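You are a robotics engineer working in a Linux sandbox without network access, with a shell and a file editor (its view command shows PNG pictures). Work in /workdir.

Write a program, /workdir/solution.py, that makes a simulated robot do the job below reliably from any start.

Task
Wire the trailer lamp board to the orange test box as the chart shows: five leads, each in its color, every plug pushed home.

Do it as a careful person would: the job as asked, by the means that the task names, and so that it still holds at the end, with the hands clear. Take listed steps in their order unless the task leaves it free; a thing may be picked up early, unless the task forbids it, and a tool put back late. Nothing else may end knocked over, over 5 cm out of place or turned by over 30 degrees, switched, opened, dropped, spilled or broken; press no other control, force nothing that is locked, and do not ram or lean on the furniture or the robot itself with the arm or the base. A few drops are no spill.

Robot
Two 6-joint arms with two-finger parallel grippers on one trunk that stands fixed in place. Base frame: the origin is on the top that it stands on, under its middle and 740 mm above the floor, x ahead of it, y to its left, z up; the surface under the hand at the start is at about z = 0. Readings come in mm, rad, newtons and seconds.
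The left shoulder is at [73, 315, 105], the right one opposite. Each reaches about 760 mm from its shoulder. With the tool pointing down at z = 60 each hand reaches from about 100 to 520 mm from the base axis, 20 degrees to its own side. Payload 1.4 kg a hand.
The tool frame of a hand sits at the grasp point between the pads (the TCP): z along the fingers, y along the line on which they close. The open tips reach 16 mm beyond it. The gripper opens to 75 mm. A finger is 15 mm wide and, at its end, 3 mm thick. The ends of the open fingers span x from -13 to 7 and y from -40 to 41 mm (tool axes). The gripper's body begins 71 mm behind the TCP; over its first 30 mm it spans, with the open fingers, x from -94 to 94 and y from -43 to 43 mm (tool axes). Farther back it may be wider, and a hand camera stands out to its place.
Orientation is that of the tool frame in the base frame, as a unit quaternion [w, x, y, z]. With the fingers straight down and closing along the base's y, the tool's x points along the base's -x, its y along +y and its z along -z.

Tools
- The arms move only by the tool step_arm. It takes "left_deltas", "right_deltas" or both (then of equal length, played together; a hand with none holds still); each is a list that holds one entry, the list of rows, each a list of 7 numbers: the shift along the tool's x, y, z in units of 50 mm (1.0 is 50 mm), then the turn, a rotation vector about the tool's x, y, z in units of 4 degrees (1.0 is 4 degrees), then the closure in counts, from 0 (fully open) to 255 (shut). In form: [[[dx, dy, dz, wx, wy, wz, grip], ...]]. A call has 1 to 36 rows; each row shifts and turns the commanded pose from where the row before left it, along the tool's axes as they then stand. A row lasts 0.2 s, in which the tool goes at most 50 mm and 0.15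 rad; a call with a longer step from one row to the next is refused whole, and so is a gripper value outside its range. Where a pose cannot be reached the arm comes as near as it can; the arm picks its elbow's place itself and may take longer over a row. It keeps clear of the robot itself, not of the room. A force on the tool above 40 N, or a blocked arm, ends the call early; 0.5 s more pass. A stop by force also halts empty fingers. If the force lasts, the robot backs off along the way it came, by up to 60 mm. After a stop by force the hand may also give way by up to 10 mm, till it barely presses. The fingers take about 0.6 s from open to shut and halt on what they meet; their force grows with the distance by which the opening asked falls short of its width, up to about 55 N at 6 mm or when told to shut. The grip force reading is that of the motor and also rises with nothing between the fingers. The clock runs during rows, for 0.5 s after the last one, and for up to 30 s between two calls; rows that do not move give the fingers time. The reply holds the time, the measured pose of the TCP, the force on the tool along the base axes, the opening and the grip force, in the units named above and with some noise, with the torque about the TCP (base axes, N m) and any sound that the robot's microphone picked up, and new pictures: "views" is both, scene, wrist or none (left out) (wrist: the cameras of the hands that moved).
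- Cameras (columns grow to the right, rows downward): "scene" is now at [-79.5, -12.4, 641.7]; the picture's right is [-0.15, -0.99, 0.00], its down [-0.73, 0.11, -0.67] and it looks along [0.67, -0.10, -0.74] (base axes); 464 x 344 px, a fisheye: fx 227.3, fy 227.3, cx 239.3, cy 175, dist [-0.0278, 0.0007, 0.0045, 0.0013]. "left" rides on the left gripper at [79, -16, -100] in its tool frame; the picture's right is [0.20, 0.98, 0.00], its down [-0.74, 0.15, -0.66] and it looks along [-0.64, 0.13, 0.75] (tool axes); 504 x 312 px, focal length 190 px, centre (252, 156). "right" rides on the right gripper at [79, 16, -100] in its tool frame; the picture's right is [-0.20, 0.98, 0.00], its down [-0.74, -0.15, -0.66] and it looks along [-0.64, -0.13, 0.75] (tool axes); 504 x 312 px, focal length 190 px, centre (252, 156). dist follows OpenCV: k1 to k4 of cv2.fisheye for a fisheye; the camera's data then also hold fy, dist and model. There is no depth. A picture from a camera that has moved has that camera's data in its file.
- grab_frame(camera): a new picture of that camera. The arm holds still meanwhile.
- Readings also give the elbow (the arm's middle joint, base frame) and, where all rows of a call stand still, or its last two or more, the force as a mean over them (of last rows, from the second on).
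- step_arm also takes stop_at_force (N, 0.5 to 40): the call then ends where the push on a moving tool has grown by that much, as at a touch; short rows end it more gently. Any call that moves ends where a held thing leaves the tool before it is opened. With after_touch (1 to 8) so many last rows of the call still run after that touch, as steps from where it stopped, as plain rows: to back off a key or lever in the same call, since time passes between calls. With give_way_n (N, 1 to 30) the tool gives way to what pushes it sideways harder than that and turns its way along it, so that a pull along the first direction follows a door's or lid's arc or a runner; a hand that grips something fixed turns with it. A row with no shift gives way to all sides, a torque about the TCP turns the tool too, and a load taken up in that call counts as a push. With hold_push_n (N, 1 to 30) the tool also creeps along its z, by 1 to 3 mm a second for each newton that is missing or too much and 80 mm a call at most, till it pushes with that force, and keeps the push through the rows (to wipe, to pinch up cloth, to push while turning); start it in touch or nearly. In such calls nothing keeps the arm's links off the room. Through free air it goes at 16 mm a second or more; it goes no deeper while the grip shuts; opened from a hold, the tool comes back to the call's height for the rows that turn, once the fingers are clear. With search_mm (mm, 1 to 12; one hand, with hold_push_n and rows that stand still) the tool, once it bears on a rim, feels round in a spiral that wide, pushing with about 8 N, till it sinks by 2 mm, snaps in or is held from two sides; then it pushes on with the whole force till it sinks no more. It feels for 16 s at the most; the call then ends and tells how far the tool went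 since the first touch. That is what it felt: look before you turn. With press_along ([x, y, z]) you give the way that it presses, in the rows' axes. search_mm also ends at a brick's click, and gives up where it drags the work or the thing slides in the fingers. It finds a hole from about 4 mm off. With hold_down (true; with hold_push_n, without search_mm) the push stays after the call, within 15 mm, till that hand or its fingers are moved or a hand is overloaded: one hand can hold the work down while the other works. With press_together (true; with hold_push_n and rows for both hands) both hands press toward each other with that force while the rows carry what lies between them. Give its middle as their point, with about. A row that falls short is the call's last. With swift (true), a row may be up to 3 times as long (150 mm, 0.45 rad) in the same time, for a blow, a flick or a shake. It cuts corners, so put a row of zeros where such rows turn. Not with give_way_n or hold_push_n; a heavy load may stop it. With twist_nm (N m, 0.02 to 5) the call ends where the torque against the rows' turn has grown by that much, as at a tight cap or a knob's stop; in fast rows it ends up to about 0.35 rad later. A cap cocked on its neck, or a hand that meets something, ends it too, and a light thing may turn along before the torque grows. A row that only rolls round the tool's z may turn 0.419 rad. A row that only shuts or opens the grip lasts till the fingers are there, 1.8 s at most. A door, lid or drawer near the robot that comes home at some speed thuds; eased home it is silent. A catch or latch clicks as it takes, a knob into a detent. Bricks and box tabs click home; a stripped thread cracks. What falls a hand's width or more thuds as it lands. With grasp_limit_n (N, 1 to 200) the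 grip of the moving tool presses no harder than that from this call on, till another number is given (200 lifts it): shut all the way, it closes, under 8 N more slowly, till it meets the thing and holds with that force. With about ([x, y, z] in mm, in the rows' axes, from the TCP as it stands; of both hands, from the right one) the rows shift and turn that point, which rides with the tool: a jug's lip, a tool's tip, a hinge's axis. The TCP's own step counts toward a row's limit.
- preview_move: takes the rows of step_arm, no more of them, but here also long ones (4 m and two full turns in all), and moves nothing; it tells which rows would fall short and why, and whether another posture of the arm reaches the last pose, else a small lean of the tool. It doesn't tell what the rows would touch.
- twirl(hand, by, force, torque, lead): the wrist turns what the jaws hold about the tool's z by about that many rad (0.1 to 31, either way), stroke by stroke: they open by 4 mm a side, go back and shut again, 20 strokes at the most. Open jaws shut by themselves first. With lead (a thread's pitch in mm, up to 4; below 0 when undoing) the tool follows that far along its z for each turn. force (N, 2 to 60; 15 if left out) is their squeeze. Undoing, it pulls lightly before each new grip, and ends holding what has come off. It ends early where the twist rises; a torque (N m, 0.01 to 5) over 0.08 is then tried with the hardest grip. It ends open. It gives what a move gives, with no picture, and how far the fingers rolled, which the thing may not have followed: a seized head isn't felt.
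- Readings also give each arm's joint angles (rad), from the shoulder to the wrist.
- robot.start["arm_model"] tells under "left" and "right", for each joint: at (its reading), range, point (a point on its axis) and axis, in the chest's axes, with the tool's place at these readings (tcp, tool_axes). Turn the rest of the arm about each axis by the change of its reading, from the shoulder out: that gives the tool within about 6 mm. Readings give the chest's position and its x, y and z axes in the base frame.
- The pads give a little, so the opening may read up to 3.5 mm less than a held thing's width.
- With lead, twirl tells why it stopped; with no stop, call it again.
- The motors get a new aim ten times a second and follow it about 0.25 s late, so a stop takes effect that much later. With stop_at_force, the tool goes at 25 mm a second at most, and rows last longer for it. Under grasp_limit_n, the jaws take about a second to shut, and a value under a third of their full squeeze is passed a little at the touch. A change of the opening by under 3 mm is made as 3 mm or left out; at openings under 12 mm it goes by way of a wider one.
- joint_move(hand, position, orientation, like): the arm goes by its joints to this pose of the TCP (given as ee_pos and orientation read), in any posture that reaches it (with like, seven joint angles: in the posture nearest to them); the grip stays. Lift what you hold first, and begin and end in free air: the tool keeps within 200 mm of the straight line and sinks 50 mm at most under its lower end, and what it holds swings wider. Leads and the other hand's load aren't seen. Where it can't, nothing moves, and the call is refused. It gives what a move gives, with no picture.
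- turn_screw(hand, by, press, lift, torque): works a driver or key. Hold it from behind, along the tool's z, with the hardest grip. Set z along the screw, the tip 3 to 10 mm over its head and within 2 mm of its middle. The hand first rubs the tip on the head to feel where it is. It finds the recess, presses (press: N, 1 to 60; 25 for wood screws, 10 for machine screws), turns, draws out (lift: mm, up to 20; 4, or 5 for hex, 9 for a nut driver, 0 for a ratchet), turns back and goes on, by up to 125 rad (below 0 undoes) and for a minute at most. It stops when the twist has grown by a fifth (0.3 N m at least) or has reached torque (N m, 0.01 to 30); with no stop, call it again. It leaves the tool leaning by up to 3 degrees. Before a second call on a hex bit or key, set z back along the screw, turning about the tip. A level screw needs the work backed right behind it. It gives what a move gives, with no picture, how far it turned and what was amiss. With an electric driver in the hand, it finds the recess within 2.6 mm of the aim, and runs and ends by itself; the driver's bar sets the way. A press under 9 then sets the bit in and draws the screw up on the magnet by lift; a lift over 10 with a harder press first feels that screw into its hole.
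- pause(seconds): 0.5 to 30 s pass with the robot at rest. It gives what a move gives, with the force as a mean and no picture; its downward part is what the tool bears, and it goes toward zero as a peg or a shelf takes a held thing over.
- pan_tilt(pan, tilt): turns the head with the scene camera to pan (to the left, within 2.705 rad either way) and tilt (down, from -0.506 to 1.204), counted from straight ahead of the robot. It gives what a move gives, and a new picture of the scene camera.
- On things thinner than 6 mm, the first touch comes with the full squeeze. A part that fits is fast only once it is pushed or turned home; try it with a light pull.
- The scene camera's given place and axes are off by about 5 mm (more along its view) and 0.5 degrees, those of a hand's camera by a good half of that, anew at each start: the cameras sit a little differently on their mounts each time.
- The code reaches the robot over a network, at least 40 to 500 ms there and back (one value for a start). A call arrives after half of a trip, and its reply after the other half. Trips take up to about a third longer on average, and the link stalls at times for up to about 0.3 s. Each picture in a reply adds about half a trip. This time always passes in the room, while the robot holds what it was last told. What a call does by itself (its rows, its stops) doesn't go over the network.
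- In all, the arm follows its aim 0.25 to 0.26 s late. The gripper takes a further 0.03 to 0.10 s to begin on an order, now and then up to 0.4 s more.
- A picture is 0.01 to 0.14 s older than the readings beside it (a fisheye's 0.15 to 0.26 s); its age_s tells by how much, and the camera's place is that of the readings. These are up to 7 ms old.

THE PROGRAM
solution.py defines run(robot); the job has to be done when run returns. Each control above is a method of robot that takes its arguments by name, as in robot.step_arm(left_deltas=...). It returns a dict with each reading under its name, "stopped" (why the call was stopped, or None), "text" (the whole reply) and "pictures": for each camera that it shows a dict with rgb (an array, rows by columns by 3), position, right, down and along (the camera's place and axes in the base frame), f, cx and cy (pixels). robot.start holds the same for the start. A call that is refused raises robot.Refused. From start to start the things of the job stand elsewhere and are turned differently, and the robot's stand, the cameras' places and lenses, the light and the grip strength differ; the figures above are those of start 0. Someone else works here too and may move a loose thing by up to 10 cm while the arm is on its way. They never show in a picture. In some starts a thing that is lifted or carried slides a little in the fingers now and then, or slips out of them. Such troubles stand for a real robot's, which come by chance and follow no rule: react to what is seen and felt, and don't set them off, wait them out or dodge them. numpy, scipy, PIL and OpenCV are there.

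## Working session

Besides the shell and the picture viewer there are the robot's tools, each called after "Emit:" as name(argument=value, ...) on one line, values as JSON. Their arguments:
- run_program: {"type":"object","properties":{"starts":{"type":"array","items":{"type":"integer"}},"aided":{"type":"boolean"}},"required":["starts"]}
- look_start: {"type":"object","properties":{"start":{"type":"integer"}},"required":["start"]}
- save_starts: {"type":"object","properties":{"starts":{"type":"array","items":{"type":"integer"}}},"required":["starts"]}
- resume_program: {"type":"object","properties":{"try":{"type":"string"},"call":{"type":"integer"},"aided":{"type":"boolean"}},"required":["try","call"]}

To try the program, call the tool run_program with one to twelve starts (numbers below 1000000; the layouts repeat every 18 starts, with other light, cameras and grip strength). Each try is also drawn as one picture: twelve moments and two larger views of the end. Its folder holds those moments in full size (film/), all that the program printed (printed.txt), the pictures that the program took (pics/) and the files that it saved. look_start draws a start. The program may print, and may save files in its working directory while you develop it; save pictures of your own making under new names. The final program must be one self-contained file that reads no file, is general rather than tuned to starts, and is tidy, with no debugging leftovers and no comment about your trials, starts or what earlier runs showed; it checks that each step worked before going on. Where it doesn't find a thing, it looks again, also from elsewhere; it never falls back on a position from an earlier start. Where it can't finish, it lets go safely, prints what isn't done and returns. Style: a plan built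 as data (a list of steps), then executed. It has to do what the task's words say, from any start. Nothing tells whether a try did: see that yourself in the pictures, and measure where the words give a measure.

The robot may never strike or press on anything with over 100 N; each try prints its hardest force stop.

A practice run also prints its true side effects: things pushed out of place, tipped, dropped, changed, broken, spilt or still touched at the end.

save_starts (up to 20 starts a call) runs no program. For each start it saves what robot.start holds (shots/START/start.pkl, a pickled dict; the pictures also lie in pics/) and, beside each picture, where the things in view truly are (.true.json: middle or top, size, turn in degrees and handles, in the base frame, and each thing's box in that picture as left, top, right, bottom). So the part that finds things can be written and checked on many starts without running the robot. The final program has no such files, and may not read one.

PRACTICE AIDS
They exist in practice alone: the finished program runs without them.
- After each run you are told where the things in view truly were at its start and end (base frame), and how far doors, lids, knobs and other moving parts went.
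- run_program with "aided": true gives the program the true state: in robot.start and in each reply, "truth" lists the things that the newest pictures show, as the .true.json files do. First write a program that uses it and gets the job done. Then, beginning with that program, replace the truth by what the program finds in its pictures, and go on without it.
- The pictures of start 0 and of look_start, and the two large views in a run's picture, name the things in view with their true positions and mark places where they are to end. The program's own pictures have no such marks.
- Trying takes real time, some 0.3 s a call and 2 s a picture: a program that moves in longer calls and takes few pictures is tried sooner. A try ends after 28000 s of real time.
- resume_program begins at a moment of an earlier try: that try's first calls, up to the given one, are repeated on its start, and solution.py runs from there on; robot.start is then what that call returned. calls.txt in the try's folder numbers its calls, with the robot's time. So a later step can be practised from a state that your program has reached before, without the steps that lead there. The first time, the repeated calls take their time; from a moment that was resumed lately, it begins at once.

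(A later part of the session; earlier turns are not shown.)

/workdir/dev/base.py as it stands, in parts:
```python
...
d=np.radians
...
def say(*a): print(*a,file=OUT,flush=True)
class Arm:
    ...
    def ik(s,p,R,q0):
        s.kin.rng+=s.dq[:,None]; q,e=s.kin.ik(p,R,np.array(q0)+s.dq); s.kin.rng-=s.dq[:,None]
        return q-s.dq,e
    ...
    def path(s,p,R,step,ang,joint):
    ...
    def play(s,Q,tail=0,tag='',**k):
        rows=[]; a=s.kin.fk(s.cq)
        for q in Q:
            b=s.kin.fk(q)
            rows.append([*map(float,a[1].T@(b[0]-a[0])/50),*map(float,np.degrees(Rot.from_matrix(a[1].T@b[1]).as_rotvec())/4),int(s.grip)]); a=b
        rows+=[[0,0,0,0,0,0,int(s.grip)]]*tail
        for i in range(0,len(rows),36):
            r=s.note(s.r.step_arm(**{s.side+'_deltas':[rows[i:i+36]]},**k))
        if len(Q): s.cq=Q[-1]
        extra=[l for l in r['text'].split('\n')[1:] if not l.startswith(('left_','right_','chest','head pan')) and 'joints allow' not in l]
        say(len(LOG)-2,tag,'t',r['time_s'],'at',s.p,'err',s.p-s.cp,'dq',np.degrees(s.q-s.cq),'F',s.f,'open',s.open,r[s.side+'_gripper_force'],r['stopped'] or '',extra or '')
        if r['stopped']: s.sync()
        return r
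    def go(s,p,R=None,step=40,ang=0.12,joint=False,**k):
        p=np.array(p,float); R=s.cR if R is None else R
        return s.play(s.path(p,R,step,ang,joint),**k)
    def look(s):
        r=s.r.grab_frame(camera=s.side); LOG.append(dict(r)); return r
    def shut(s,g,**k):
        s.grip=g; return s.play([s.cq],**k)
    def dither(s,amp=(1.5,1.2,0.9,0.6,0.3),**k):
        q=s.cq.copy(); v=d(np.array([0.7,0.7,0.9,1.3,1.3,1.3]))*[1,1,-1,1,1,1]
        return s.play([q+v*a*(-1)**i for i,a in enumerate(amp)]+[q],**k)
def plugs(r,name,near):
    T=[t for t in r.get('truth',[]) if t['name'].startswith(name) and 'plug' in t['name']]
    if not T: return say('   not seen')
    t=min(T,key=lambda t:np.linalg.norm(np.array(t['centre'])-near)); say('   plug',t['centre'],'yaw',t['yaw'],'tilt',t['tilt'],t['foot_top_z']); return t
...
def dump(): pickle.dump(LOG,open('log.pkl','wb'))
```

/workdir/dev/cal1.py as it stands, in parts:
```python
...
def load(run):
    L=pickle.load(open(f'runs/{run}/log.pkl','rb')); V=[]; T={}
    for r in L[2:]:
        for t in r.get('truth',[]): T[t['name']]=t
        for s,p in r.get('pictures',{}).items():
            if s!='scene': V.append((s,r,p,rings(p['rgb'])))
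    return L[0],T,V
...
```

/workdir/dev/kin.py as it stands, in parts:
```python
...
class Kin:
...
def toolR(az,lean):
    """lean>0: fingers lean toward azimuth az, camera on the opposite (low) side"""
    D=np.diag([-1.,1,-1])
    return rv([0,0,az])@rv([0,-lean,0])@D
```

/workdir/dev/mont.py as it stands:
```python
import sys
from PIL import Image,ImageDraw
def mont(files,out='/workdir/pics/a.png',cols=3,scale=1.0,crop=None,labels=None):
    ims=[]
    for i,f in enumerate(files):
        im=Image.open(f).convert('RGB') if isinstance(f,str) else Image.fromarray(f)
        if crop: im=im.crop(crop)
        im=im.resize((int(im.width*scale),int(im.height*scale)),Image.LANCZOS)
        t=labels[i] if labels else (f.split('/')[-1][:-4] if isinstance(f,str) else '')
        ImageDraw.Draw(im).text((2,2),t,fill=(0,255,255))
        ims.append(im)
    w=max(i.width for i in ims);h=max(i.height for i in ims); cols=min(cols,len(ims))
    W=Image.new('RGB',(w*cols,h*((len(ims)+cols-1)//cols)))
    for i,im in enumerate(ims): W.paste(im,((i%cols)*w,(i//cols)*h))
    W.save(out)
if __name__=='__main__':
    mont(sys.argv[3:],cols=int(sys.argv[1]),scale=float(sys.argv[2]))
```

Emit:
run_program(starts=[0], aided=true)

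```text
start 0: the program ran to its end; ended at 54 s after 28 calls; force stops 0; side effects: tw brown b is still touched; picture: runs/007_start0/film.png
truly, at the start (base frame, mm): white test lead middle [333.0, 497.0, 2.0]; white bullet plug middle [206.0, 479.0, 7.0], turned 106.0 degrees; white bullet plug middle [215.0, 448.0, 7.0], turned 106.0 degrees; brown test lead middle [335.0, -290.0, 6.0]; brown bullet plug middle [213.0, -320.0, 7.0], turned 109.0 degrees; brown bullet plug middle [223.0, -350.0, 7.0], turned 109.0 degrees; yellow test lead middle [420.0, 562.0, 2.0]; yellow bullet plug middle [293.0, 551.0, 7.0], turned 101.0 degrees; yellow bullet plug middle [299.0, 521.0, 7.0], turned 109.0 degrees; green test lead middle [486.0, -372.0, 2.0]; green bullet plug middle [382.0, -298.0, 7.0], turned 62.0 degrees; green bullet plug middle [367.0, -326.0, 6.0], turned 62.0 degrees; blue test lead middle [537.0, 323.0, 2.0]; trailer lamp board middle [368.0, 38.0, 46.0], turned -89.0 degrees; wiring chart middle [545.0, 32.0, 133.0], turned -90.0 degrees; five way test box middle [220.0, 40.0, 24.0], turned -90.0 degrees
truly, at the end (base frame, mm): white test lead middle [333.0, 497.0, 2.0]; white bullet plug middle [206.0, 479.0, 7.0], turned 106.0 degrees; white bullet plug middle [215.0, 448.0, 7.0], turned 106.0 degrees; brown test lead middle [422.0, -309.0, 26.0]; brown bullet plug middle [414.0, -394.0, 22.0], turned 74.0 degrees; yellow test lead middle [420.0, 562.0, 2.0]; yellow bullet plug middle [293.0, 551.0, 7.0], turned 101.0 degrees; yellow bullet plug middle [299.0, 521.0, 7.0], turned 109.0 degrees; green test lead middle [486.0, -372.0, 2.0]; green bullet plug middle [382.0, -298.0, 7.0], turned 62.0 degrees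; green bullet plug middle [367.0, -326.0, 7.0], turned 62.0 degrees; blue test lead middle [537.0, 323.0, 2.0]; trailer lamp board middle [368.0, 38.0, 46.0], turned -89.0 degrees; wiring chart middle [545.0, 32.0, 133.0], turned -90.0 degrees
```

```bash
cd /workdir/runs/007*/; cat out.txt; cd pics; python3 ../../../dev/mont.py 4 0.75 $(ls *_right.png | tail -11)
```

```text
1  t 1.3 at [ 295.1 -299.   100.2] err [-4.9  1.   0.2] dq [ 0.5  0.6 -0.4  1.6  0.6  0.9] F [3.  0.5 0.9] open 75.0 0.1  
2 dither t 3.2 at [ 300.5 -300.4   98.3] err [ 0.5 -0.4 -1.7] dq [ 0.1  0.5 -0.1 -0.   0.3  0.1] F [ 1.  -0.5  0.1] open 75.0 0.0  
3  t 4.1 at [ 309.9 -293.1  110.6] err [-0.1 -3.1  0.6] dq [-0.4 -1.2  0.9 -1.   0.3 -0.8] F [-3.3 -0.6 -1.3] open 75.0 0.0  
4 dither2 t 6.2 at [ 309.5 -290.   111.1] err [-0.5  0.   1.1] dq [ 0.1 -0.2 -0.1  0.2  0.2 -0. ] F [-0.3 -0.9  0. ] open 75.0 0.0  
5  t 7.9 at [ 397.8 -201.1  100.3] err [-2.2 -1.1  0.3] dq [-0.  -1.4  1.9 -1.3 -0.1 -0.9] F [-6.  -2.8 -2.3] open 75.0 0.0  
6 dither t 9.8 at [ 397.7 -200.2  102.2] err [-2.3 -0.2  2.2] dq [ 0.1 -0.8  0.7 -0.1  0.1 -0.1] F [-3.  -1.7 -1.5] open 75.0 0.2  
7  t 10.8 at [ 412.  -191.6  113. ] err [ 2.  -1.6  3. ] dq [-0.2 -1.6  1.4 -1.7  0.1 -0.7] F [-6.1 -1.8 -1.7] open 75.0 0.1  
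8 dither2 t 12.9 at [ 408.9 -190.4  112.7] err [-1.1 -0.4  2.7] dq [ 0.1 -0.7  0.4 -0.1  0.2 -0. ] F [-6.4 -2.5 -2.7] open 75.0 0.0  
9  t 15.2 at [ 249.  -398.6  100.4] err [-1.   1.4  0.4] dq [ 0.5  0.9 -0.7  1.   0.8  1.6] F [ 3.2 -1.5  0.5] open 75.0 0.1  
10 dither t 17.2 at [ 250.3 -400.4   98.5] err [ 0.3 -0.4 -1.5] dq [ 0.2  0.5 -0.1 -0.   0.4  0.2] F [ 0.2 -0.7 -0.3] open 75.0 0.0  
11  t 18.1 at [ 258.4 -392.4  107.3] err [-1.6 -2.4 -2.7] dq [-0.4 -0.4  1.  -0.8  0.2 -0.9] F [-2.9  0.9 -0.7] open 75.0 0.1  
12 dither2 t 20.2 at [ 259.3 -390.3  111. ] err [-0.7 -0.3  1. ] dq [-0.  -0.2 -0.   0.1  0.2  0.1] F [-0.2  1.1  0.7] open 75.0 0.1  
13  t 22.2 at [ 449.4 -300.2   79.9] err [-0.6 -0.2 -0.1] dq [-0.  -0.9  1.3 -1.1 -0.3 -1.2] F [-5.8  0.8 -2.2] open 75.0 0.1  
14 dither t 24.1 at [ 451.2 -299.3   83.6] err [1.2 0.7 3.6] dq [ 0.1 -0.4 -0.3  0.  -0.1 -0. ] F [ 2.  -0.5  1.5] open 75.0 0.1  
15  t 25.1 at [ 463.7 -292.8   94. ] err [ 3.8 -2.8  4. ] dq [-0.3 -1.2  0.8 -1.5 -0.1 -0.8] F [-7.3 -1.2 -1.7] open 75.0 0.0  
16 dither2 t 27.2 at [ 460.9 -290.2   91.7] err [ 1.  -0.2  1.7] dq [ 0.1 -0.3  0.  -0.2  0.2 -0.1] F [1.8 0.  0.5] open 75.0 0.1  
17  t 29.6 at [ 227.9 -346.    50.4] err [-2.6  1.4  0.4] dq [ 0.3  1.  -0.6  1.2  0.3  1.4] F [1.8 0.3 1.1] open 31.2 0.0  
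18  t 31.5 at [ 232.7 -347.8   49.7] err [ 2.2 -0.4 -0.3] dq [ 0.1  0.8 -0.5 -0.   0.2  0.1] F [1.2 0.4 0.5] open 31.2 0.0  
19 touch t 35.0 at [ 231.7 -348.1    8.8] err [ 1.1 -0.7  8.8] dq [-0.  -0.9 -1.5  2.4  0.2 -0. ] F [ 1.1 -0.1  1.4] open 31.2 0.1 stopped in row 11 (right hand): the force on the tool changed by as much as was asked; the commanded pose now lies on the row's line, as far along as the tool got ["stopped in row 11 (right hand): the force on the tool changed by as much as was asked; the commanded pose now lies on the row's line, as far along as the tool got"]
20  t 38.0 at [ 231.7 -348.1    8.8] err [0. 0. 0.] dq [0. 0. 0. 0. 0. 0.] F [1.1 0.  0.5] open 12.0 10.2  
   plug [224.0, -354.0, 7.0] yaw 109.0 tilt 90 [0.0, 13.0]
21  t 39.3 at [ 235.8 -348.3   52.5] err [ 4.2 -0.2 -6.4] dq [ 0.1  0.6  0.9 -2.3  0.   0.1] F [-0.7  0.9 -0.8] open 12.0 10.2  
   plug [227.0, -355.0, 50.0] yaw 109.0 tilt 89 [43.0, 58.0]
22  t 42.1 at [ 436.8 -397.7   90.5] err [-3.2  2.3  0.5] dq [ 0.4 -0.4 -0.6  2.2  0.2 -1. ] F [-0.6  1.1  2.5] open 12.0 10.2  
   plug [438.0, -400.0, 87.0] yaw 75.0 tilt 37 [62.0, 112.0]
23 touch t 45.7 at [ 439.8 -399.7   25. ] err [-0.2  0.3  5. ] dq [ 0.1 -1.  -0.6  1.8  0.1 -0.5] F [0.8 1.6 3. ] open 12.0 10.2  
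   plug [444.0, -402.0, 21.0] yaw 74.0 tilt 36 [-4.0, 46.0]
24 drag t 47.4 at [ 440.4 -399.1   25.8] err [10.1 -1.7  7.8] dq [ 0.2  0.5 -1.4 -0.8  0.  -0.5] F [ 4.3 -1.1  0.8] open 12.0 9.7  
   plug [444.0, -402.0, 21.0] yaw 74.0 tilt 36 [-4.0, 46.0]
25 drag t 49.0 at [ 433.8 -397.3   25.8] err [13.1 -2.5  9.8] dq [ 0.2  0.8 -1.5 -1.8  0.  -0.4] F [ 4.5 -0.9  1. ] open 12.0 10.1  
   plug [438.0, -401.0, 22.0] yaw 74.0 tilt 35 [-4.0, 47.0]
26 drag t 50.7 at [ 425.4 -395.5   26.1] err [14.4 -3.2 12.1] dq [ 0.2  0.6 -1.8 -1.7  0.1 -0.4] F [ 4.6 -1.1  1.2] open 12.0 9.9  
   plug [430.0, -398.0, 22.0] yaw 74.0 tilt 35 [-4.0, 47.0]
27 drag t 52.4 at [ 417.2 -393.3   25.8] err [15.8 -3.7 13.8] dq [ 0.2  0.6 -1.7 -2.3  0.1 -0.4] F [ 5.3 -0.7  2.1] open 12.0 10.4  
   plug [422.0, -396.0, 22.0] yaw 74.0 tilt 34 [-4.0, 47.0]
28 drag t 54.1 at [ 409.4 -390.9   26.1] err [17.7 -3.8 16.1] dq [ 0.2  0.6 -1.9 -2.6  0.1 -0.3] F [ 4.5 -1.1  1.5] open 12.0 10.4  
   plug [414.0, -394.0, 22.0] yaw 74.0 tilt 34 [-3.0, 47.0]
```

View /workdir/pics/a.png

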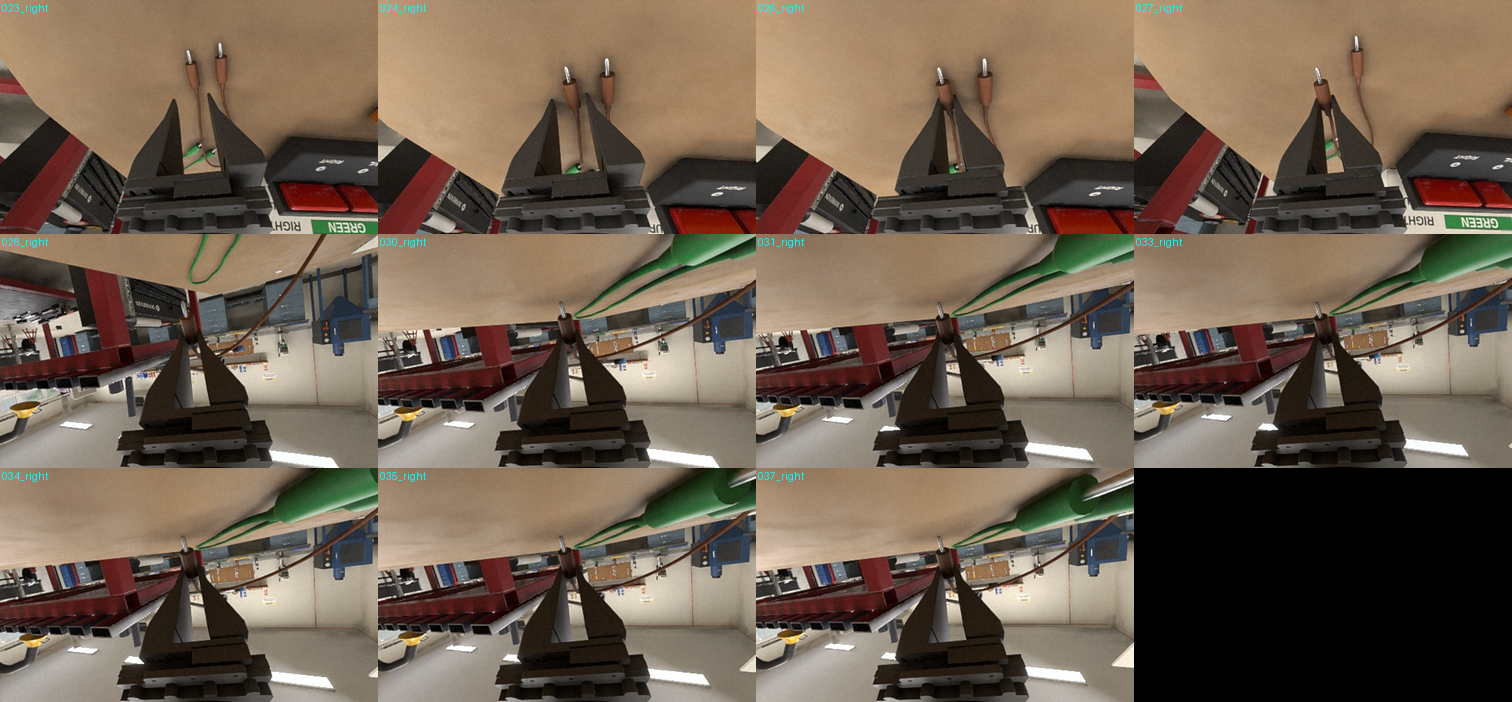

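```bash
cd /workdir; cat > dev/t4.py <<'E'
import pickle,sys; sys.path.insert(0,'dev')
from kin import *
s=pickle.load(open('shots/0/start.pkl','rb'))
k=Kin(s,'right')
print('feasible outward lean range, margin .1')
for z in [12,60,85,115,160,220]:
    row=[]
    for r in [130,160,200,250,300,350,400,450,500,550,600,640]:
        ok=[]
        for lean in range(-40,75,5):
            q,e=k.ik(k.base*[1,1,0]+[r,0,z],toolR(0,np.radians(lean)),[0,0.3,1.6,0.8,1.57,0],margin=0.1,n=30)
            if e<1: ok.append(lean)
        row.append(f'{r}:{min(ok)}..{max(ok)}' if ok else f'{r}:-')
    print(z,' '.join(row))
E
python3 dev/t4.py
cat > dev/e6.py <<'E'
def frame(z,x):
    z=np.array(z,float); z/=np.linalg.norm(z); x=np.array(x,float); x-=z*(x@z); x/=np.linalg.norm(x)
    return np.array([x,np.cross(z,x),z]).T
def run(robot):
    try:
        L=Arm(robot,'left',d([0.25,1.18,0.51,-0.82,-0.22,-4.66])); R=Arm(robot,'right',d([0.36,0.64,1.59,-1.61,1.37,6.84]))
        A=R
        c=np.array([223,-350,0]); u=np.array([np.cos(d(19)),np.sin(d(19)),0])
        A.grip=150
        A.go(c+u*5+[0,0,50],toolR(d(19),0),joint=True); A.dither()
        A.go(c+u*5+[0,0,0],step=5,stop_at_force=8,views='wrist',tag='touch')
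        plugs(A.shut(255,grasp_limit_n=12,tail=3,views='wrist'),'brown',A.p)
        plugs(A.go(A.cp+[0,0,80]),'brown',A.p)
        M=np.array([280,-30,200.]); H=frame([0,1,-1],[-1,0,0])
        A.go(M,H,joint=True); plugs(A.dither(views='wrist'),'brown',A.p)
        L.grip=255
        P=frame([0,-1,-1],[-1,0,0])
        piv=np.array([0,0,10.])
        def at(a,rad=27): return M+H@(piv+rad*np.array([np.sin(d(a)),0,np.cos(d(a))]))
        L.go([280,300,200],toolR(0,d(20)),joint=True)
        L.go(at(130)-P[:,2]*80,P,joint=True); L.dither(views='wrist')
        L.go(at(130)-P[:,2]*2,P); plugs(L.dither(views='both'),'brown',A.p); A.look()
        for a in (110,90,70,50,35):
            plugs(L.go(at(a)-P[:,2]*2,P,step=4,views='wrist'),'brown',A.p); A.look()
        plugs(L.go(L.cp+[-15,0,0]-P[:,2]*40,P,views='wrist'),'brown',A.p); A.look()
    finally: dump()
E
cat dev/kin.py dev/base.py dev/e6.py > solution.py
```

```text
feasible outward lean range, margin .1
12 130:-40..40 160:-40..40 200:-40..45 250:-30..50 300:-25..60 350:-15..70 400:-10..70 450:0..70 500:10..70 550:20..70 600:30..70 640:40..70
60 130:-35..45 160:-30..50 200:-25..60 250:-20..60 300:-15..65 350:-10..70 400:0..70 450:5..70 500:15..70 550:25..70 600:35..70 640:45..70
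85 130:-25..50 160:-25..55 200:-20..65 250:-15..65 300:-10..70 350:-5..70 400:0..70 450:10..70 500:15..70 550:25..70 600:40..70 640:45..70
115 130:-10..50 160:-10..60 200:-10..65 250:-10..70 300:-5..70 350:0..70 400:5..70 450:10..70 500:20..70 550:30..70 600:40..70 640:50..70
160 130:10..60 160:5..65 200:5..70 250:5..70 300:5..70 350:10..70 400:15..70 450:20..70 500:25..70 550:35..70 600:45..70 640:55..70
220 130:30..70 160:25..70 200:20..70 250:20..70 300:20..70 350:20..70 400:25..70 450:30..70 500:35..70 550:45..70 600:55..70 640:60..70
```

Emit:
run_program(starts=[0], aided=true)

```text
start 0: the program ran to its end; ended at 37 s after 25 calls; force stops 0; side effects: tw brown b is still touched; picture: runs/008_start0/film.png
truly, at the start (base frame, mm): white test lead middle [333.0, 497.0, 2.0]; white bullet plug middle [206.0, 479.0, 7.0], turned 106.0 degrees; white bullet plug middle [215.0, 448.0, 7.0], turned 106.0 degrees; brown test lead middle [335.0, -290.0, 6.0]; brown bullet plug middle [213.0, -320.0, 7.0], turned 109.0 degrees; brown bullet plug middle [223.0, -350.0, 7.0], turned 109.0 degrees; yellow test lead middle [420.0, 562.0, 2.0]; yellow bullet plug middle [293.0, 551.0, 7.0], turned 101.0 degrees; yellow bullet plug middle [299.0, 521.0, 7.0], turned 109.0 degrees; green test lead middle [486.0, -372.0, 2.0]; green bullet plug middle [382.0, -298.0, 7.0], turned 62.0 degrees; green bullet plug middle [367.0, -326.0, 6.0], turned 62.0 degrees; blue test lead middle [537.0, 323.0, 2.0]; trailer lamp board middle [368.0, 38.0, 46.0], turned -89.0 degrees; wiring chart middle [545.0, 32.0, 133.0], turned -90.0 degrees; five way test box middle [220.0, 40.0, 24.0], turned -90.0 degrees
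truly, at the end (base frame, mm): white test lead middle [333.0, 497.0, 2.0]; white bullet plug middle [206.0, 479.0, 7.0], turned 106.0 degrees; white bullet plug middle [215.0, 448.0, 7.0], turned 106.0 degrees; brown test lead middle [342.0, -140.0, 93.0]; brown bullet plug middle [239.0, -267.0, 7.0], turned -39.0 degrees; brown bullet plug middle [269.0, -26.0, 195.0], turned 88.0 degrees; yellow test lead middle [420.0, 562.0, 2.0]; yellow bullet plug middle [293.0, 551.0, 7.0], turned 101.0 degrees; yellow bullet plug middle [299.0, 521.0, 7.0], turned 109.0 degrees; green test lead middle [486.0, -372.0, 2.0]; green bullet plug middle [382.0, -298.0, 7.0], turned 62.0 degrees; green bullet plug middle [367.0, -326.0, 7.0], turned 62.0 degrees; blue test lead middle [537.0, 323.0, 2.0]; five way test box middle [220.0, 40.0, 24.0], turned -90.0 degrees; trailer lamp board middle [368.0, 38.0, 46.0], turned -89.0 degrees; wiring chart middle [545.0, 32.0, 133.0], turned -90.0 degrees
```

```bash
cd /workdir/runs/008*/; cut -c1-330 out.txt; cd pics; python3 ../../../dev/mont.py 4 0.75 $(ls *_right.png *_left.png| tail -16)
```

```text
1  t 1.9 at [ 222.1 -348.1   50.4] err [-5.6  0.3  0.4] dq [ 0.1  0.6 -0.2  1.3  0.7  1.7] F [2.9 0.4 0.6] open 31.0 0.1  
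2  t 3.8 at [ 228.3 -348.9   49.1] err [ 0.6 -0.5 -0.9] dq [ 0.1  0.5 -0.2 -0.1  0.3  0.2] F [1.6 0.  0. ] open 31.0 0.0  
3 touch t 6.5 at [ 229.6 -349.6    8.7] err [ 1.9 -1.2  8.7] dq [-0.  -1.1 -1.3  2.   0.3  0.1] F [0.2 0.5 7.9] open 31.0 0.0  
4  t 9.8 at [ 229.3 -348.1    8.5] err [1.5 0.3 8.5] dq [ 0.1 -1.  -1.3  2.1 -0.1  0.2] F [-0.5  0.6  8.9] open 12.2 13.3  
   plug [225.0, -353.0, 7.0] yaw 109.0 tilt 90 [-1.0, 14.0]
5  t 11.0 at [ 236.9 -348.8   75.5] err [ 9.1 -0.4 -4.5] dq [ 0.2 -0.2  0.8 -3.2 -0.1  0.4] F [-0.9  0.3 -1.1] open 12.3 13.4  
   plug [229.0, -354.0, 73.0] yaw 108.0 tilt 88 [65.0, 81.0]
6  t 13.8 at [274.7 -39.2 192.9] err [-5.3 -9.2 -7.1] dq [-0.1 -1.5  1.8  0.9  1.8 -1.8] F [-3.2 -1.6 -2. ] open 12.2 12.8  
7  t 15.7 at [277.  -33.3 197.7] err [-3.  -3.3 -2.3] dq [ 0.1 -0.7  0.7  0.5  0.8 -0. ] F [-3.6 -0.7 -2. ] open 12.2 12.8  
   plug [264.0, -31.0, 200.0] yaw 91.0 tilt 90 [191.0, 209.0]
8  t 18.0 at [281.8 301.5 195.5] err [ 1.8  1.5 -4.5] dq [-0.3  0.6  0.6 -0.6 -0.5 -2.5] F [-0.1 -0.1 -2.2] open 0.0 41.8  
9  t 20.3 at [257.6  29.5 253.6] err [-1.7  8.1 -8.2] dq [-0.2 -0.6  1.1  1.2  1.8 -1.7] F [-3.1  2.  -3.1] open 0.0 42.0  
10  t 22.2 at [258.3  23.7 259.1] err [-1.   2.3 -2.7] dq [ 0.1 -0.1  0.2  0.6  0.8 -0.1] F [-0.5 -0.2 -0.3] open 0.0 42.3  
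11  t 23.5 at [251.8 -27.7 211.4] err [-7.5  6.1  4.8] dq [-0.3 -0.7 -0.5  2.6 -1.3 -1.5] F [0.9 0.2 0.8] open 0.0 41.4  
12  t 25.4 at [253.4 -30.1 211.5] err [-6.   3.7  4.9] dq [ 0.1 -0.7 -0.5  2.  -0.4 -0.1] F [0.4 1.6 3.1] open 0.0 42.0  
   plug [266.0, -32.0, 198.0] yaw 91.0 tilt 90 [189.0, 207.0]
14  t 27.4 at [254.1 -29.8 204.4] err [-0.5 -1.7  3.5] dq [ 0.1  0.7 -1.4  1.2 -0.6  0. ] F [ 2.3 -1.4  4.1] open 0.0 42.2  
   plug [267.0, -34.0, 194.0] yaw 91.0 tilt 90 [185.0, 203.0]
16  t 29.2 at [255.3 -28.7 202.8] err [ 2.3 -7.2  8.5] dq [ 0.4  0.6 -1.6 -0.7 -0.7  0.6] F [ 3.4 -3.2  4.3] open 0.0 41.6  
   plug [267.0, -34.0, 194.0] yaw 91.0 tilt 90 [185.0, 203.0]
18  t 31.1 at [256.8 -26.7 202.5] err [  2.2 -11.7  14.7] dq [ 0.5  0.6 -2.  -1.7 -1.8  1.2] F [ 3.8 -4.6  4.9] open 0.0 42.2  
   plug [268.0, -33.0, 194.0] yaw 91.0 tilt 89 [185.0, 204.0]
20  t 33.0 at [258.9 -23.4 200.1] err [ -0.4 -14.1  18. ] dq [ 0.8  0.2 -1.8 -2.4 -2.8  1.2] F [ 1.1 -5.1  5.6] open 0.0 41.6  
   plug [271.0, -31.0, 193.0] yaw 90.0 tilt 85 [182.0, 205.0]
22  t 34.5 at [262.1 -20.1 199.5] err [ -2.4 -14.3  20.8] dq [ 1.  -0.3 -1.7 -2.4 -3.   1.3] F [ 0.6 -4.9  4.1] open 0.0 42.1  
   plug [274.0, -28.0, 194.0] yaw 90.0 tilt 82 [181.0, 206.0]
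24  t 36.2 at [252.8  16.2 211.3] err [ 3.3 -6.3  4.3] dq [ 0.2  0.5 -0.5 -1.7 -1.   0.7] F [ 2.7 -1.5  1.9] open 0.0 42.6  
   plug [269.0, -25.0, 195.0] yaw 88.0 tilt 80 [181.0, 208.0]
```

View /workdir/pics/a.png

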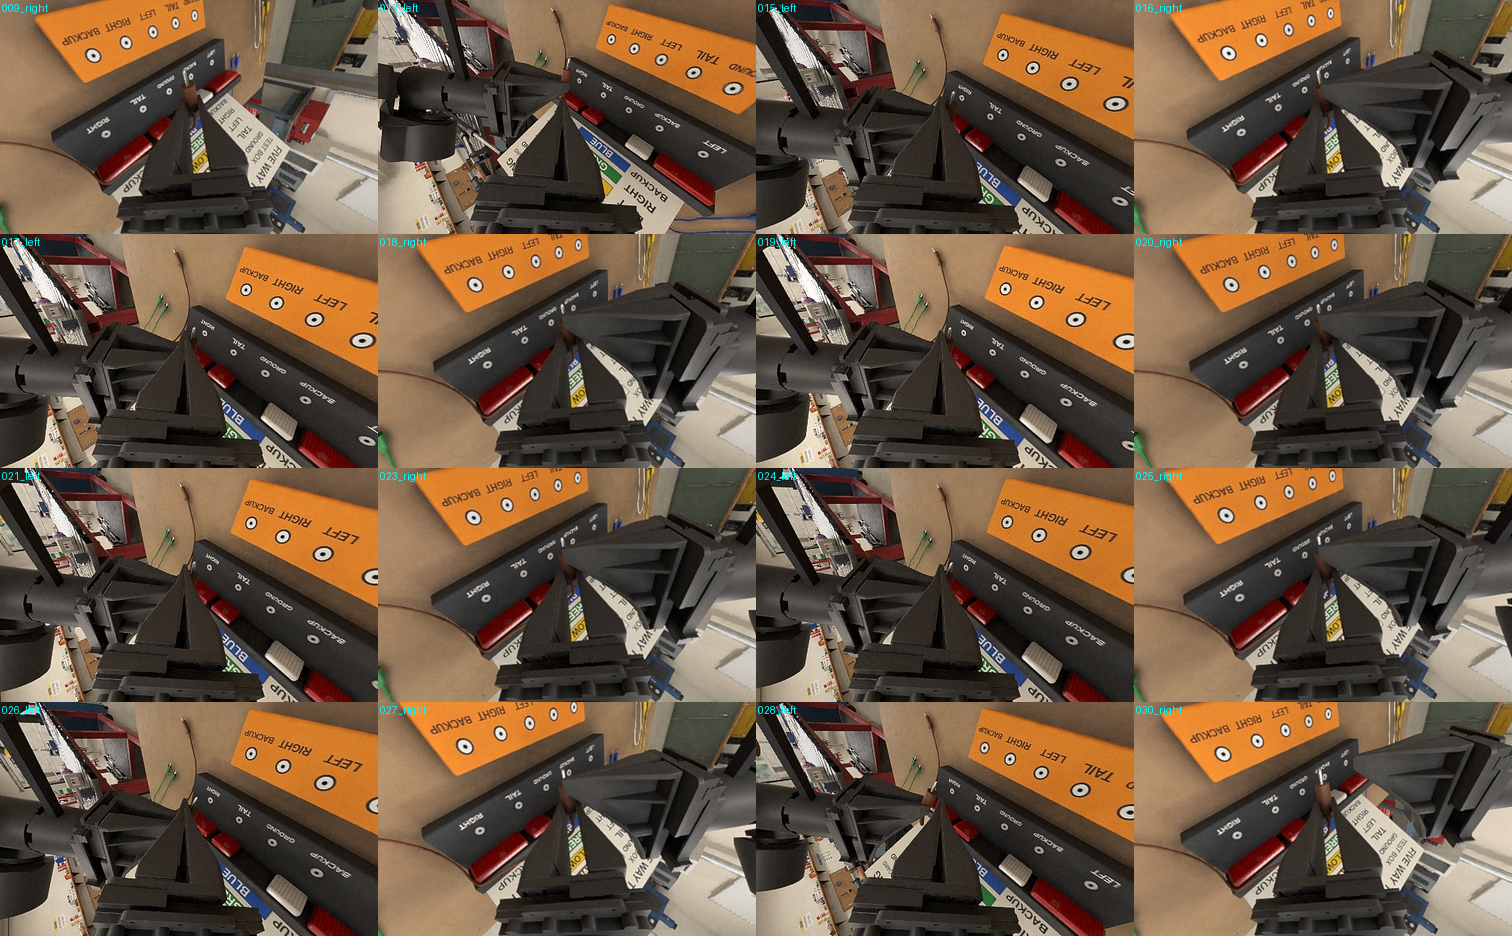

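```bash
cd /workdir; cat > dev/e6.py <<'E'
def frame(z,x):
    z=np.array(z,float); z/=np.linalg.norm(z); x=np.array(x,float); x-=z*(x@z); x/=np.linalg.norm(x)
    return np.array([x,np.cross(z,x),z]).T
def run(robot):
    try:
        L=Arm(robot,'left',d([0.25,1.18,0.51,-0.82,-0.22,-4.66])); R=Arm(robot,'right',d([0.36,0.64,1.59,-1.61,1.37,6.84]))
        A=R
        c=np.array([223,-350,0]); u=np.array([np.cos(d(19)),np.sin(d(19)),0])
        A.grip=150
        A.go(c+u*5+[0,0,50],toolR(d(19),0),joint=True); A.dither()
        A.go(c+u*5+[0,0,0],step=5,stop_at_force=8,tag='touch')
        plugs(A.shut(255,grasp_limit_n=20,tail=3,views='wrist'),'brown',A.p)
        plugs(A.go(A.cp+[0,0,80]),'brown',A.p)
        M=np.array([280,-30,200.]); H=frame([.4,.707,-.58],[-1,0,0]); H=frame(H[:,2],np.cross([.4,-.707,-.58],H[:,2])*-1)
        say(H)
        A.go(M,H,joint=True); plugs(A.dither(views='wrist'),'brown',A.p)
        plugs(A.shut(255,grasp_limit_n=3,tail=5,views='wrist'),'brown',A.p)
        L.grip=255
        P=frame([.4,-.707,-.58],np.cos(d(30))*H[:,2]-np.sin(d(30))*H[:,0])
        piv=np.array([0,0,8.])
        def at(a,rad=25,gap=0):
            return M+H@(piv+rad*np.array([np.sin(d(a)),0,np.cos(d(a))])+(2+gap)*np.array([np.cos(d(a)),0,-np.sin(d(a))]))-P@[6,0,2]
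        L.go([280,300,200],toolR(0,d(20)),joint=True)
        L.go(at(90,25,14)-P[:,2]*60,P,joint=True); L.dither(views='wrist')
        L.go(at(90,25,14),P); plugs(L.dither(views='wrist'),'brown',A.p); A.look()
        for a in (80,60,40,20,5):
            plugs(L.go(at(a),P,step=4,views='wrist'),'brown',A.p); A.look()
        plugs(L.go(at(25)-P[:,2]*50,P,views='wrist'),'brown',A.p)
        plugs(A.shut(255,grasp_limit_n=200,tail=5,views='wrist'),'brown',A.p)
    finally: dump()
E
sed -i "s/    t=min(T,key=lambda t:np.linalg.norm(np.array(t\['centre'\])-near)); say(.*/    t=min(T,key=lambda t:np.linalg.norm(np.array(t['centre'])-near)); say('   plug',t['centre'],'yaw',t['yaw'],'tilt',t['tilt']); return t/" dev/base.py
sed -i "s/r\['stopped'\] or '',extra or '')/(r['stopped'] or '')[:60],[e[:200] for e in extra if not e.startswith('stopped')] or '')/" dev/base.py
cat dev/kin.py dev/base.py dev/e6.py > solution.py
```

```text
(no output)
```

Emit:
run_program(starts=[0], aided=true)

```text
start 0: the program ran to its end; ended at 44 s after 26 calls; force stops 0; side effects: tw brown b is still touched; picture: runs/009_start0/film.png
truly, at the start (base frame, mm): white test lead middle [333.0, 497.0, 2.0]; white bullet plug middle [206.0, 479.0, 7.0], turned 106.0 degrees; white bullet plug middle [215.0, 448.0, 7.0], turned 106.0 degrees; brown test lead middle [335.0, -290.0, 6.0]; brown bullet plug middle [213.0, -320.0, 7.0], turned 109.0 degrees; brown bullet plug middle [223.0, -350.0, 7.0], turned 109.0 degrees; yellow test lead middle [420.0, 562.0, 2.0]; yellow bullet plug middle [293.0, 551.0, 7.0], turned 101.0 degrees; yellow bullet plug middle [299.0, 521.0, 7.0], turned 109.0 degrees; green test lead middle [486.0, -372.0, 2.0]; green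 bullet plug middle [382.0, -298.0, 7.0], turned 62.0 degrees; green bullet plug middle [367.0, -326.0, 6.0], turned 62.0 degrees; blue test lead middle [537.0, 323.0, 2.0]; trailer lamp board middle [368.0, 38.0, 46.0], turned -89.0 degrees; wiring chart middle [545.0, 32.0, 133.0], turned -90.0 degrees; five way test box middle [220.0, 40.0, 24.0], turned -90.0 degrees
truly, at the end (base frame, mm): white bullet plug middle [206.0, 479.0, 7.0], turned 106.0 degrees; white bullet plug middle [215.0, 448.0, 7.0], turned 106.0 degrees; brown test lead middle [350.0, -132.0, 112.0]; brown bullet plug middle [260.0, -258.0, 7.0], turned -36.0 degrees; brown bullet plug middle [276.0, -27.0, 198.0], turned 117.0 degrees; yellow test lead middle [420.0, 562.0, 2.0]; green test lead middle [486.0, -372.0, 2.0]; green bullet plug middle [382.0, -298.0, 7.0], turned 62.0 degrees; green bullet plug middle [367.0, -326.0, 7.0], turned 62.0 degrees; blue bullet plug middle [416.0, 365.0, 7.0], turned 78.0 degrees; blue bullet plug middle [409.0, 333.0, 7.0], turned 78.0 degrees; five way test box middle [220.0, 40.0, 24.0], turned -90.0 degrees; trailer lamp board middle [368.0, 38.0, 46.0], turned -89.0 degrees; wiring chart middle [545.0, 32.0, 133.0], turned -90.0 degrees
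```

```bash
cd /workdir/runs/009*/; cut -c1-330 out.txt; cd pics; python3 - <<'E'
import sys,glob; sys.path.insert(0,'/workdir/dev')
from mont import mont
mont(sorted(glob.glob('*_right.png'))[2:]+sorted(glob.glob('*_left.png'))[1:],cols=6,crop=(170,40,340,180),scale=1.45)
E
```

```text
1  t 1.9 at [ 222.3 -347.4   50.4] err [-5.4  1.   0.4] dq [ 0.3  0.6 -0.2  1.3  0.7  1.7] F [2.7 0.4 0.5] open 31.0 0.1  
2  t 3.8 at [ 228.4 -349.1   49.1] err [ 0.6 -0.7 -0.9] dq [ 0.1  0.5 -0.2 -0.1  0.3 -0. ] F [ 1.6 -0.1  0. ] open 31.0 0.0  
3 touch t 7.1 at [ 229.2 -349.4    9.1] err [ 1.4 -1.   9.1] dq [ 0.1 -1.2 -1.3  2.2  0.4 -0. ] F [0.4 0.3 2.1] open 31.0 0.0 stopped in row 10 (right hand): the force on the tool change 
4  t 9.8 at [ 228.8 -348.8    9.2] err [-0.4  0.6  0.1] dq [ 0.1  0.   0.   0.1 -0.1  0. ] F [ 0.3 -0.6 -0.4] open 12.0 18.5  
   plug [224.0, -354.0, 7.0] yaw 109.0 tilt 90
5  t 11.1 at [ 236.6 -349.9   83.8] err [ 7.5 -0.5 -5.3] dq [ 0.1  0.   0.9 -2.8 -0.1  0.2] F [-1.2  0.1 -2.4] open 12.0 18.2  
   plug [230.0, -355.0, 82.0] yaw 109.0 tilt 89
[[-0.8 -0.4  0.4]
 [ 0.   0.7  0.7]
 [-0.6  0.6 -0.6]]
6  t 14.2 at [277.  -36.9 187.1] err [ -3.   -6.9 -12.9] dq [-0.1  0.1  0.9  1.8  1.  -0.5] F [-1.1 -0.2 -3.1] open 12.0 18.6  
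7  t 16.1 at [279.  -33.1 194.9] err [-1.  -3.1 -5.1] dq [-0.3  0.1  0.3  1.   0.1  0.4] F [-0.6  0.3 -0.3] open 12.0 18.3  
   plug [270.0, -30.0, 193.0] yaw 118.0 tilt 58
8  t 18.1 at [279.  -33.1 194.9] err [-1.  -3.1 -5.1] dq [-0.3  0.1  0.3  1.   0.1  0.4] F [ 0.1  0.9 -0.5] open 12.0 18.2  
   plug [270.0, -30.0, 193.0] yaw 118.0 tilt 58
9  t 20.4 at [279.9 299.8 194.6] err [-0.1 -0.2 -5.4] dq [ 0.1  0.1  1.1 -0.7 -0.5 -2. ] F [-1.8 -0.4 -2.6] open 0.0 42.1  
10  t 25.4 at [224.    5.2 224.1] err [-2.8  0.6 -3.7] dq [ 0.   0.6 -0.8  1.6 -0.7  1.6] F [ 0.7 -2.4  2.8] open 0.0 42.6  
11  t 27.4 at [225.8   5.3 225.6] err [-1.   0.7 -2.2] dq [ 0.1  0.2 -0.1  0.6  0.   0.3] F [-0.5 -1.4  1.5] open 0.0 42.7  
12  t 28.7 at [248.8 -31.6 192.7] err [-2.1  6.4 -0.3] dq [ 0.2 -0.6 -0.5  2.4  0.7  0.8] F [-0.9 -1.   1.7] open 0.0 42.6  
13  t 30.6 at [249.5 -36.5 195. ] err [-1.3  1.4  2. ] dq [ 0.2 -0.3 -0.4  0.8  0.3  0.4] F [-0.6 -1.2  2.1] open 0.0 42.6  
   plug [271.0, -30.0, 194.0] yaw 118.0 tilt 57
15  t 32.8 at [254.1 -32.1 188. ] err [-4.1 -7.2  5.7] dq [ 0.5  0.2 -0.9 -0.4 -1.1  0.3] F [-1.6 -3.8  3.3] open 0.0 42.1  
   plug [272.0, -30.0, 195.0] yaw 118.0 tilt 57
17  t 34.6 at [257.1 -31.8 189.5] err [ -6.4 -12.8  10.8] dq [ 0.9  0.3 -1.3 -1.2 -1.7  0.3] F [-2.4 -4.4  3.7] open 0.0 42.3  
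   plug [275.0, -30.0, 196.0] yaw 118.0 tilt 56
19  t 36.4 at [260.8 -30.9 190.6] err [ -9.7 -17.   13.1] dq [ 1.3  0.2 -1.2 -1.8 -2.6  0.4] F [-2.8 -4.6  4.6] open 0.0 42.1  
   plug [278.0, -29.0, 197.0] yaw 118.0 tilt 56
21  t 38.2 at [265.2 -29.9 190.4] err [-13.2 -19.4  11.7] dq [ 1.6  0.1 -0.8 -2.2 -3.4  0.4] F [-3.8 -4.4  2.5] open 0.0 42.5  
   plug [282.0, -29.0, 199.0] yaw 118.0 tilt 53
23  t 39.8 at [267.8 -29.2 191.2] err [-16.5 -20.2  10.1] dq [ 2.  -0.3 -0.1 -2.7 -3.6  0.6] F [-5.4 -3.7  1.4] open 0.0 41.9  
   plug [284.0, -29.0, 199.0] yaw 118.0 tilt 52
25  t 41.4 at [257.2  17.4 217.8] err [ 0.8 -6.9 10.6] dq [-0.1 -0.2 -0.3 -2.2 -1.1 -0.6] F [ 0.4 -0.4  1.1] open 0.0 42.4  
   plug [277.0, -26.0, 199.0] yaw 118.0 tilt 53
26  t 43.4 at [282.4 -30.3 199.8] err [ 2.4 -0.3 -0.2] dq [-0.4  0.1  0.1 -0.5 -0.1  0.7] F [ 0.6  0.5 -0.3] open 11.6 54.9  
   plug [276.0, -27.0, 198.0] yaw 117.0 tilt 53
```

View /workdir/pics/a.png

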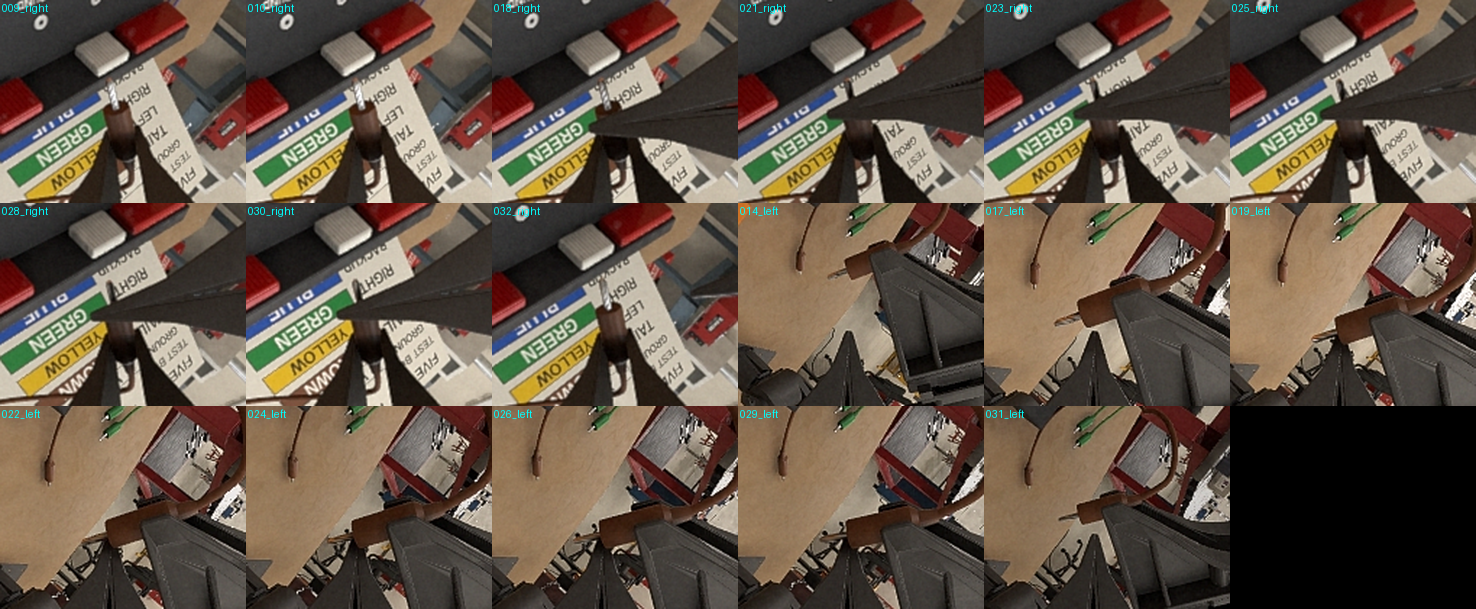

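```bash
cd /workdir; python3 - <<'E'
s=open('dev/e6.py').read()
s=s.replace("""        plugs(A.shut(255,grasp_limit_n=20,tail=3,views='wrist'),'brown',A.p)
""","""        A.shut(255,grasp_limit_n=20,tail=3)
        A.shut(240,grasp_limit_n=3,tail=5,tag='240/3')
        A.shut(255,grasp_limit_n=200,tail=5,tag='255/200')
        A.shut(214,tail=5,tag='214')
        A.shut(255,tail=5,tag='255')
        A.shut(212,tail=5,tag='212')
        A.shut(255,tail=5,grasp_limit_n=3,tag='255/3')
        A.shut(170,tail=1)
        A.shut(255,tail=0,grasp_limit_n=2,tag='255/2')
        A.shut(255,tail=5,tag='255/2')
        A.shut(170,tail=1)
        plugs(A.shut(255,grasp_limit_n=4,tail=6,views='wrist'),'brown',A.p)
""").replace("""        plugs(A.shut(255,grasp_limit_n=3,tail=5,views='wrist'),'brown',A.p)
""","")
open('dev/e6.py','w').write(s)
E
cat dev/kin.py dev/base.py dev/e6.py > solution.py
```

```text
(no output)
```

Emit:
run_program(starts=[0], aided=true)

```text
start 0: the program ran to its end; ended at 63 s after 36 calls; force stops 0; side effects: tw brown b is still touched; tw brown lead is still touched; picture: runs/010_start0/film.png
truly, at the start (base frame, mm): white test lead middle [333.0, 497.0, 2.0]; white bullet plug middle [206.0, 479.0, 7.0], turned 106.0 degrees; white bullet plug middle [215.0, 448.0, 7.0], turned 106.0 degrees; brown test lead middle [335.0, -290.0, 6.0]; brown bullet plug middle [213.0, -320.0, 7.0], turned 109.0 degrees; brown bullet plug middle [223.0, -350.0, 7.0], turned 109.0 degrees; yellow test lead middle [420.0, 562.0, 2.0]; yellow bullet plug middle [293.0, 551.0, 7.0], turned 101.0 degrees; yellow bullet plug middle [299.0, 521.0, 7.0], turned 109.0 degrees; green test lead middle [486.0, -372.0, 2.0]; green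 bullet plug middle [382.0, -298.0, 7.0], turned 62.0 degrees; green bullet plug middle [367.0, -326.0, 6.0], turned 62.0 degrees; blue test lead middle [537.0, 323.0, 2.0]; trailer lamp board middle [368.0, 38.0, 46.0], turned -89.0 degrees; wiring chart middle [545.0, 32.0, 133.0], turned -90.0 degrees; five way test box middle [220.0, 40.0, 24.0], turned -90.0 degrees
truly, at the end (base frame, mm): white bullet plug middle [206.0, 479.0, 7.0], turned 106.0 degrees; white bullet plug middle [215.0, 448.0, 7.0], turned 106.0 degrees; brown test lead middle [344.0, -142.0, 118.0]; brown bullet plug middle [263.0, -257.0, 7.0], turned -34.0 degrees; brown bullet plug middle [284.0, -21.0, 195.0], turned 109.0 degrees; yellow test lead middle [420.0, 562.0, 2.0]; green test lead middle [486.0, -372.0, 2.0]; green bullet plug middle [382.0, -298.0, 7.0], turned 62.0 degrees; green bullet plug middle [367.0, -326.0, 7.0], turned 62.0 degrees; blue bullet plug middle [416.0, 365.0, 7.0], turned 78.0 degrees; blue bullet plug middle [409.0, 333.0, 7.0], turned 78.0 degrees; five way test box middle [220.0, 40.0, 24.0], turned -90.0 degrees; trailer lamp board middle [368.0, 38.0, 46.0], turned -89.0 degrees; wiring chart middle [545.0, 32.0, 133.0], turned -90.0 degrees
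```

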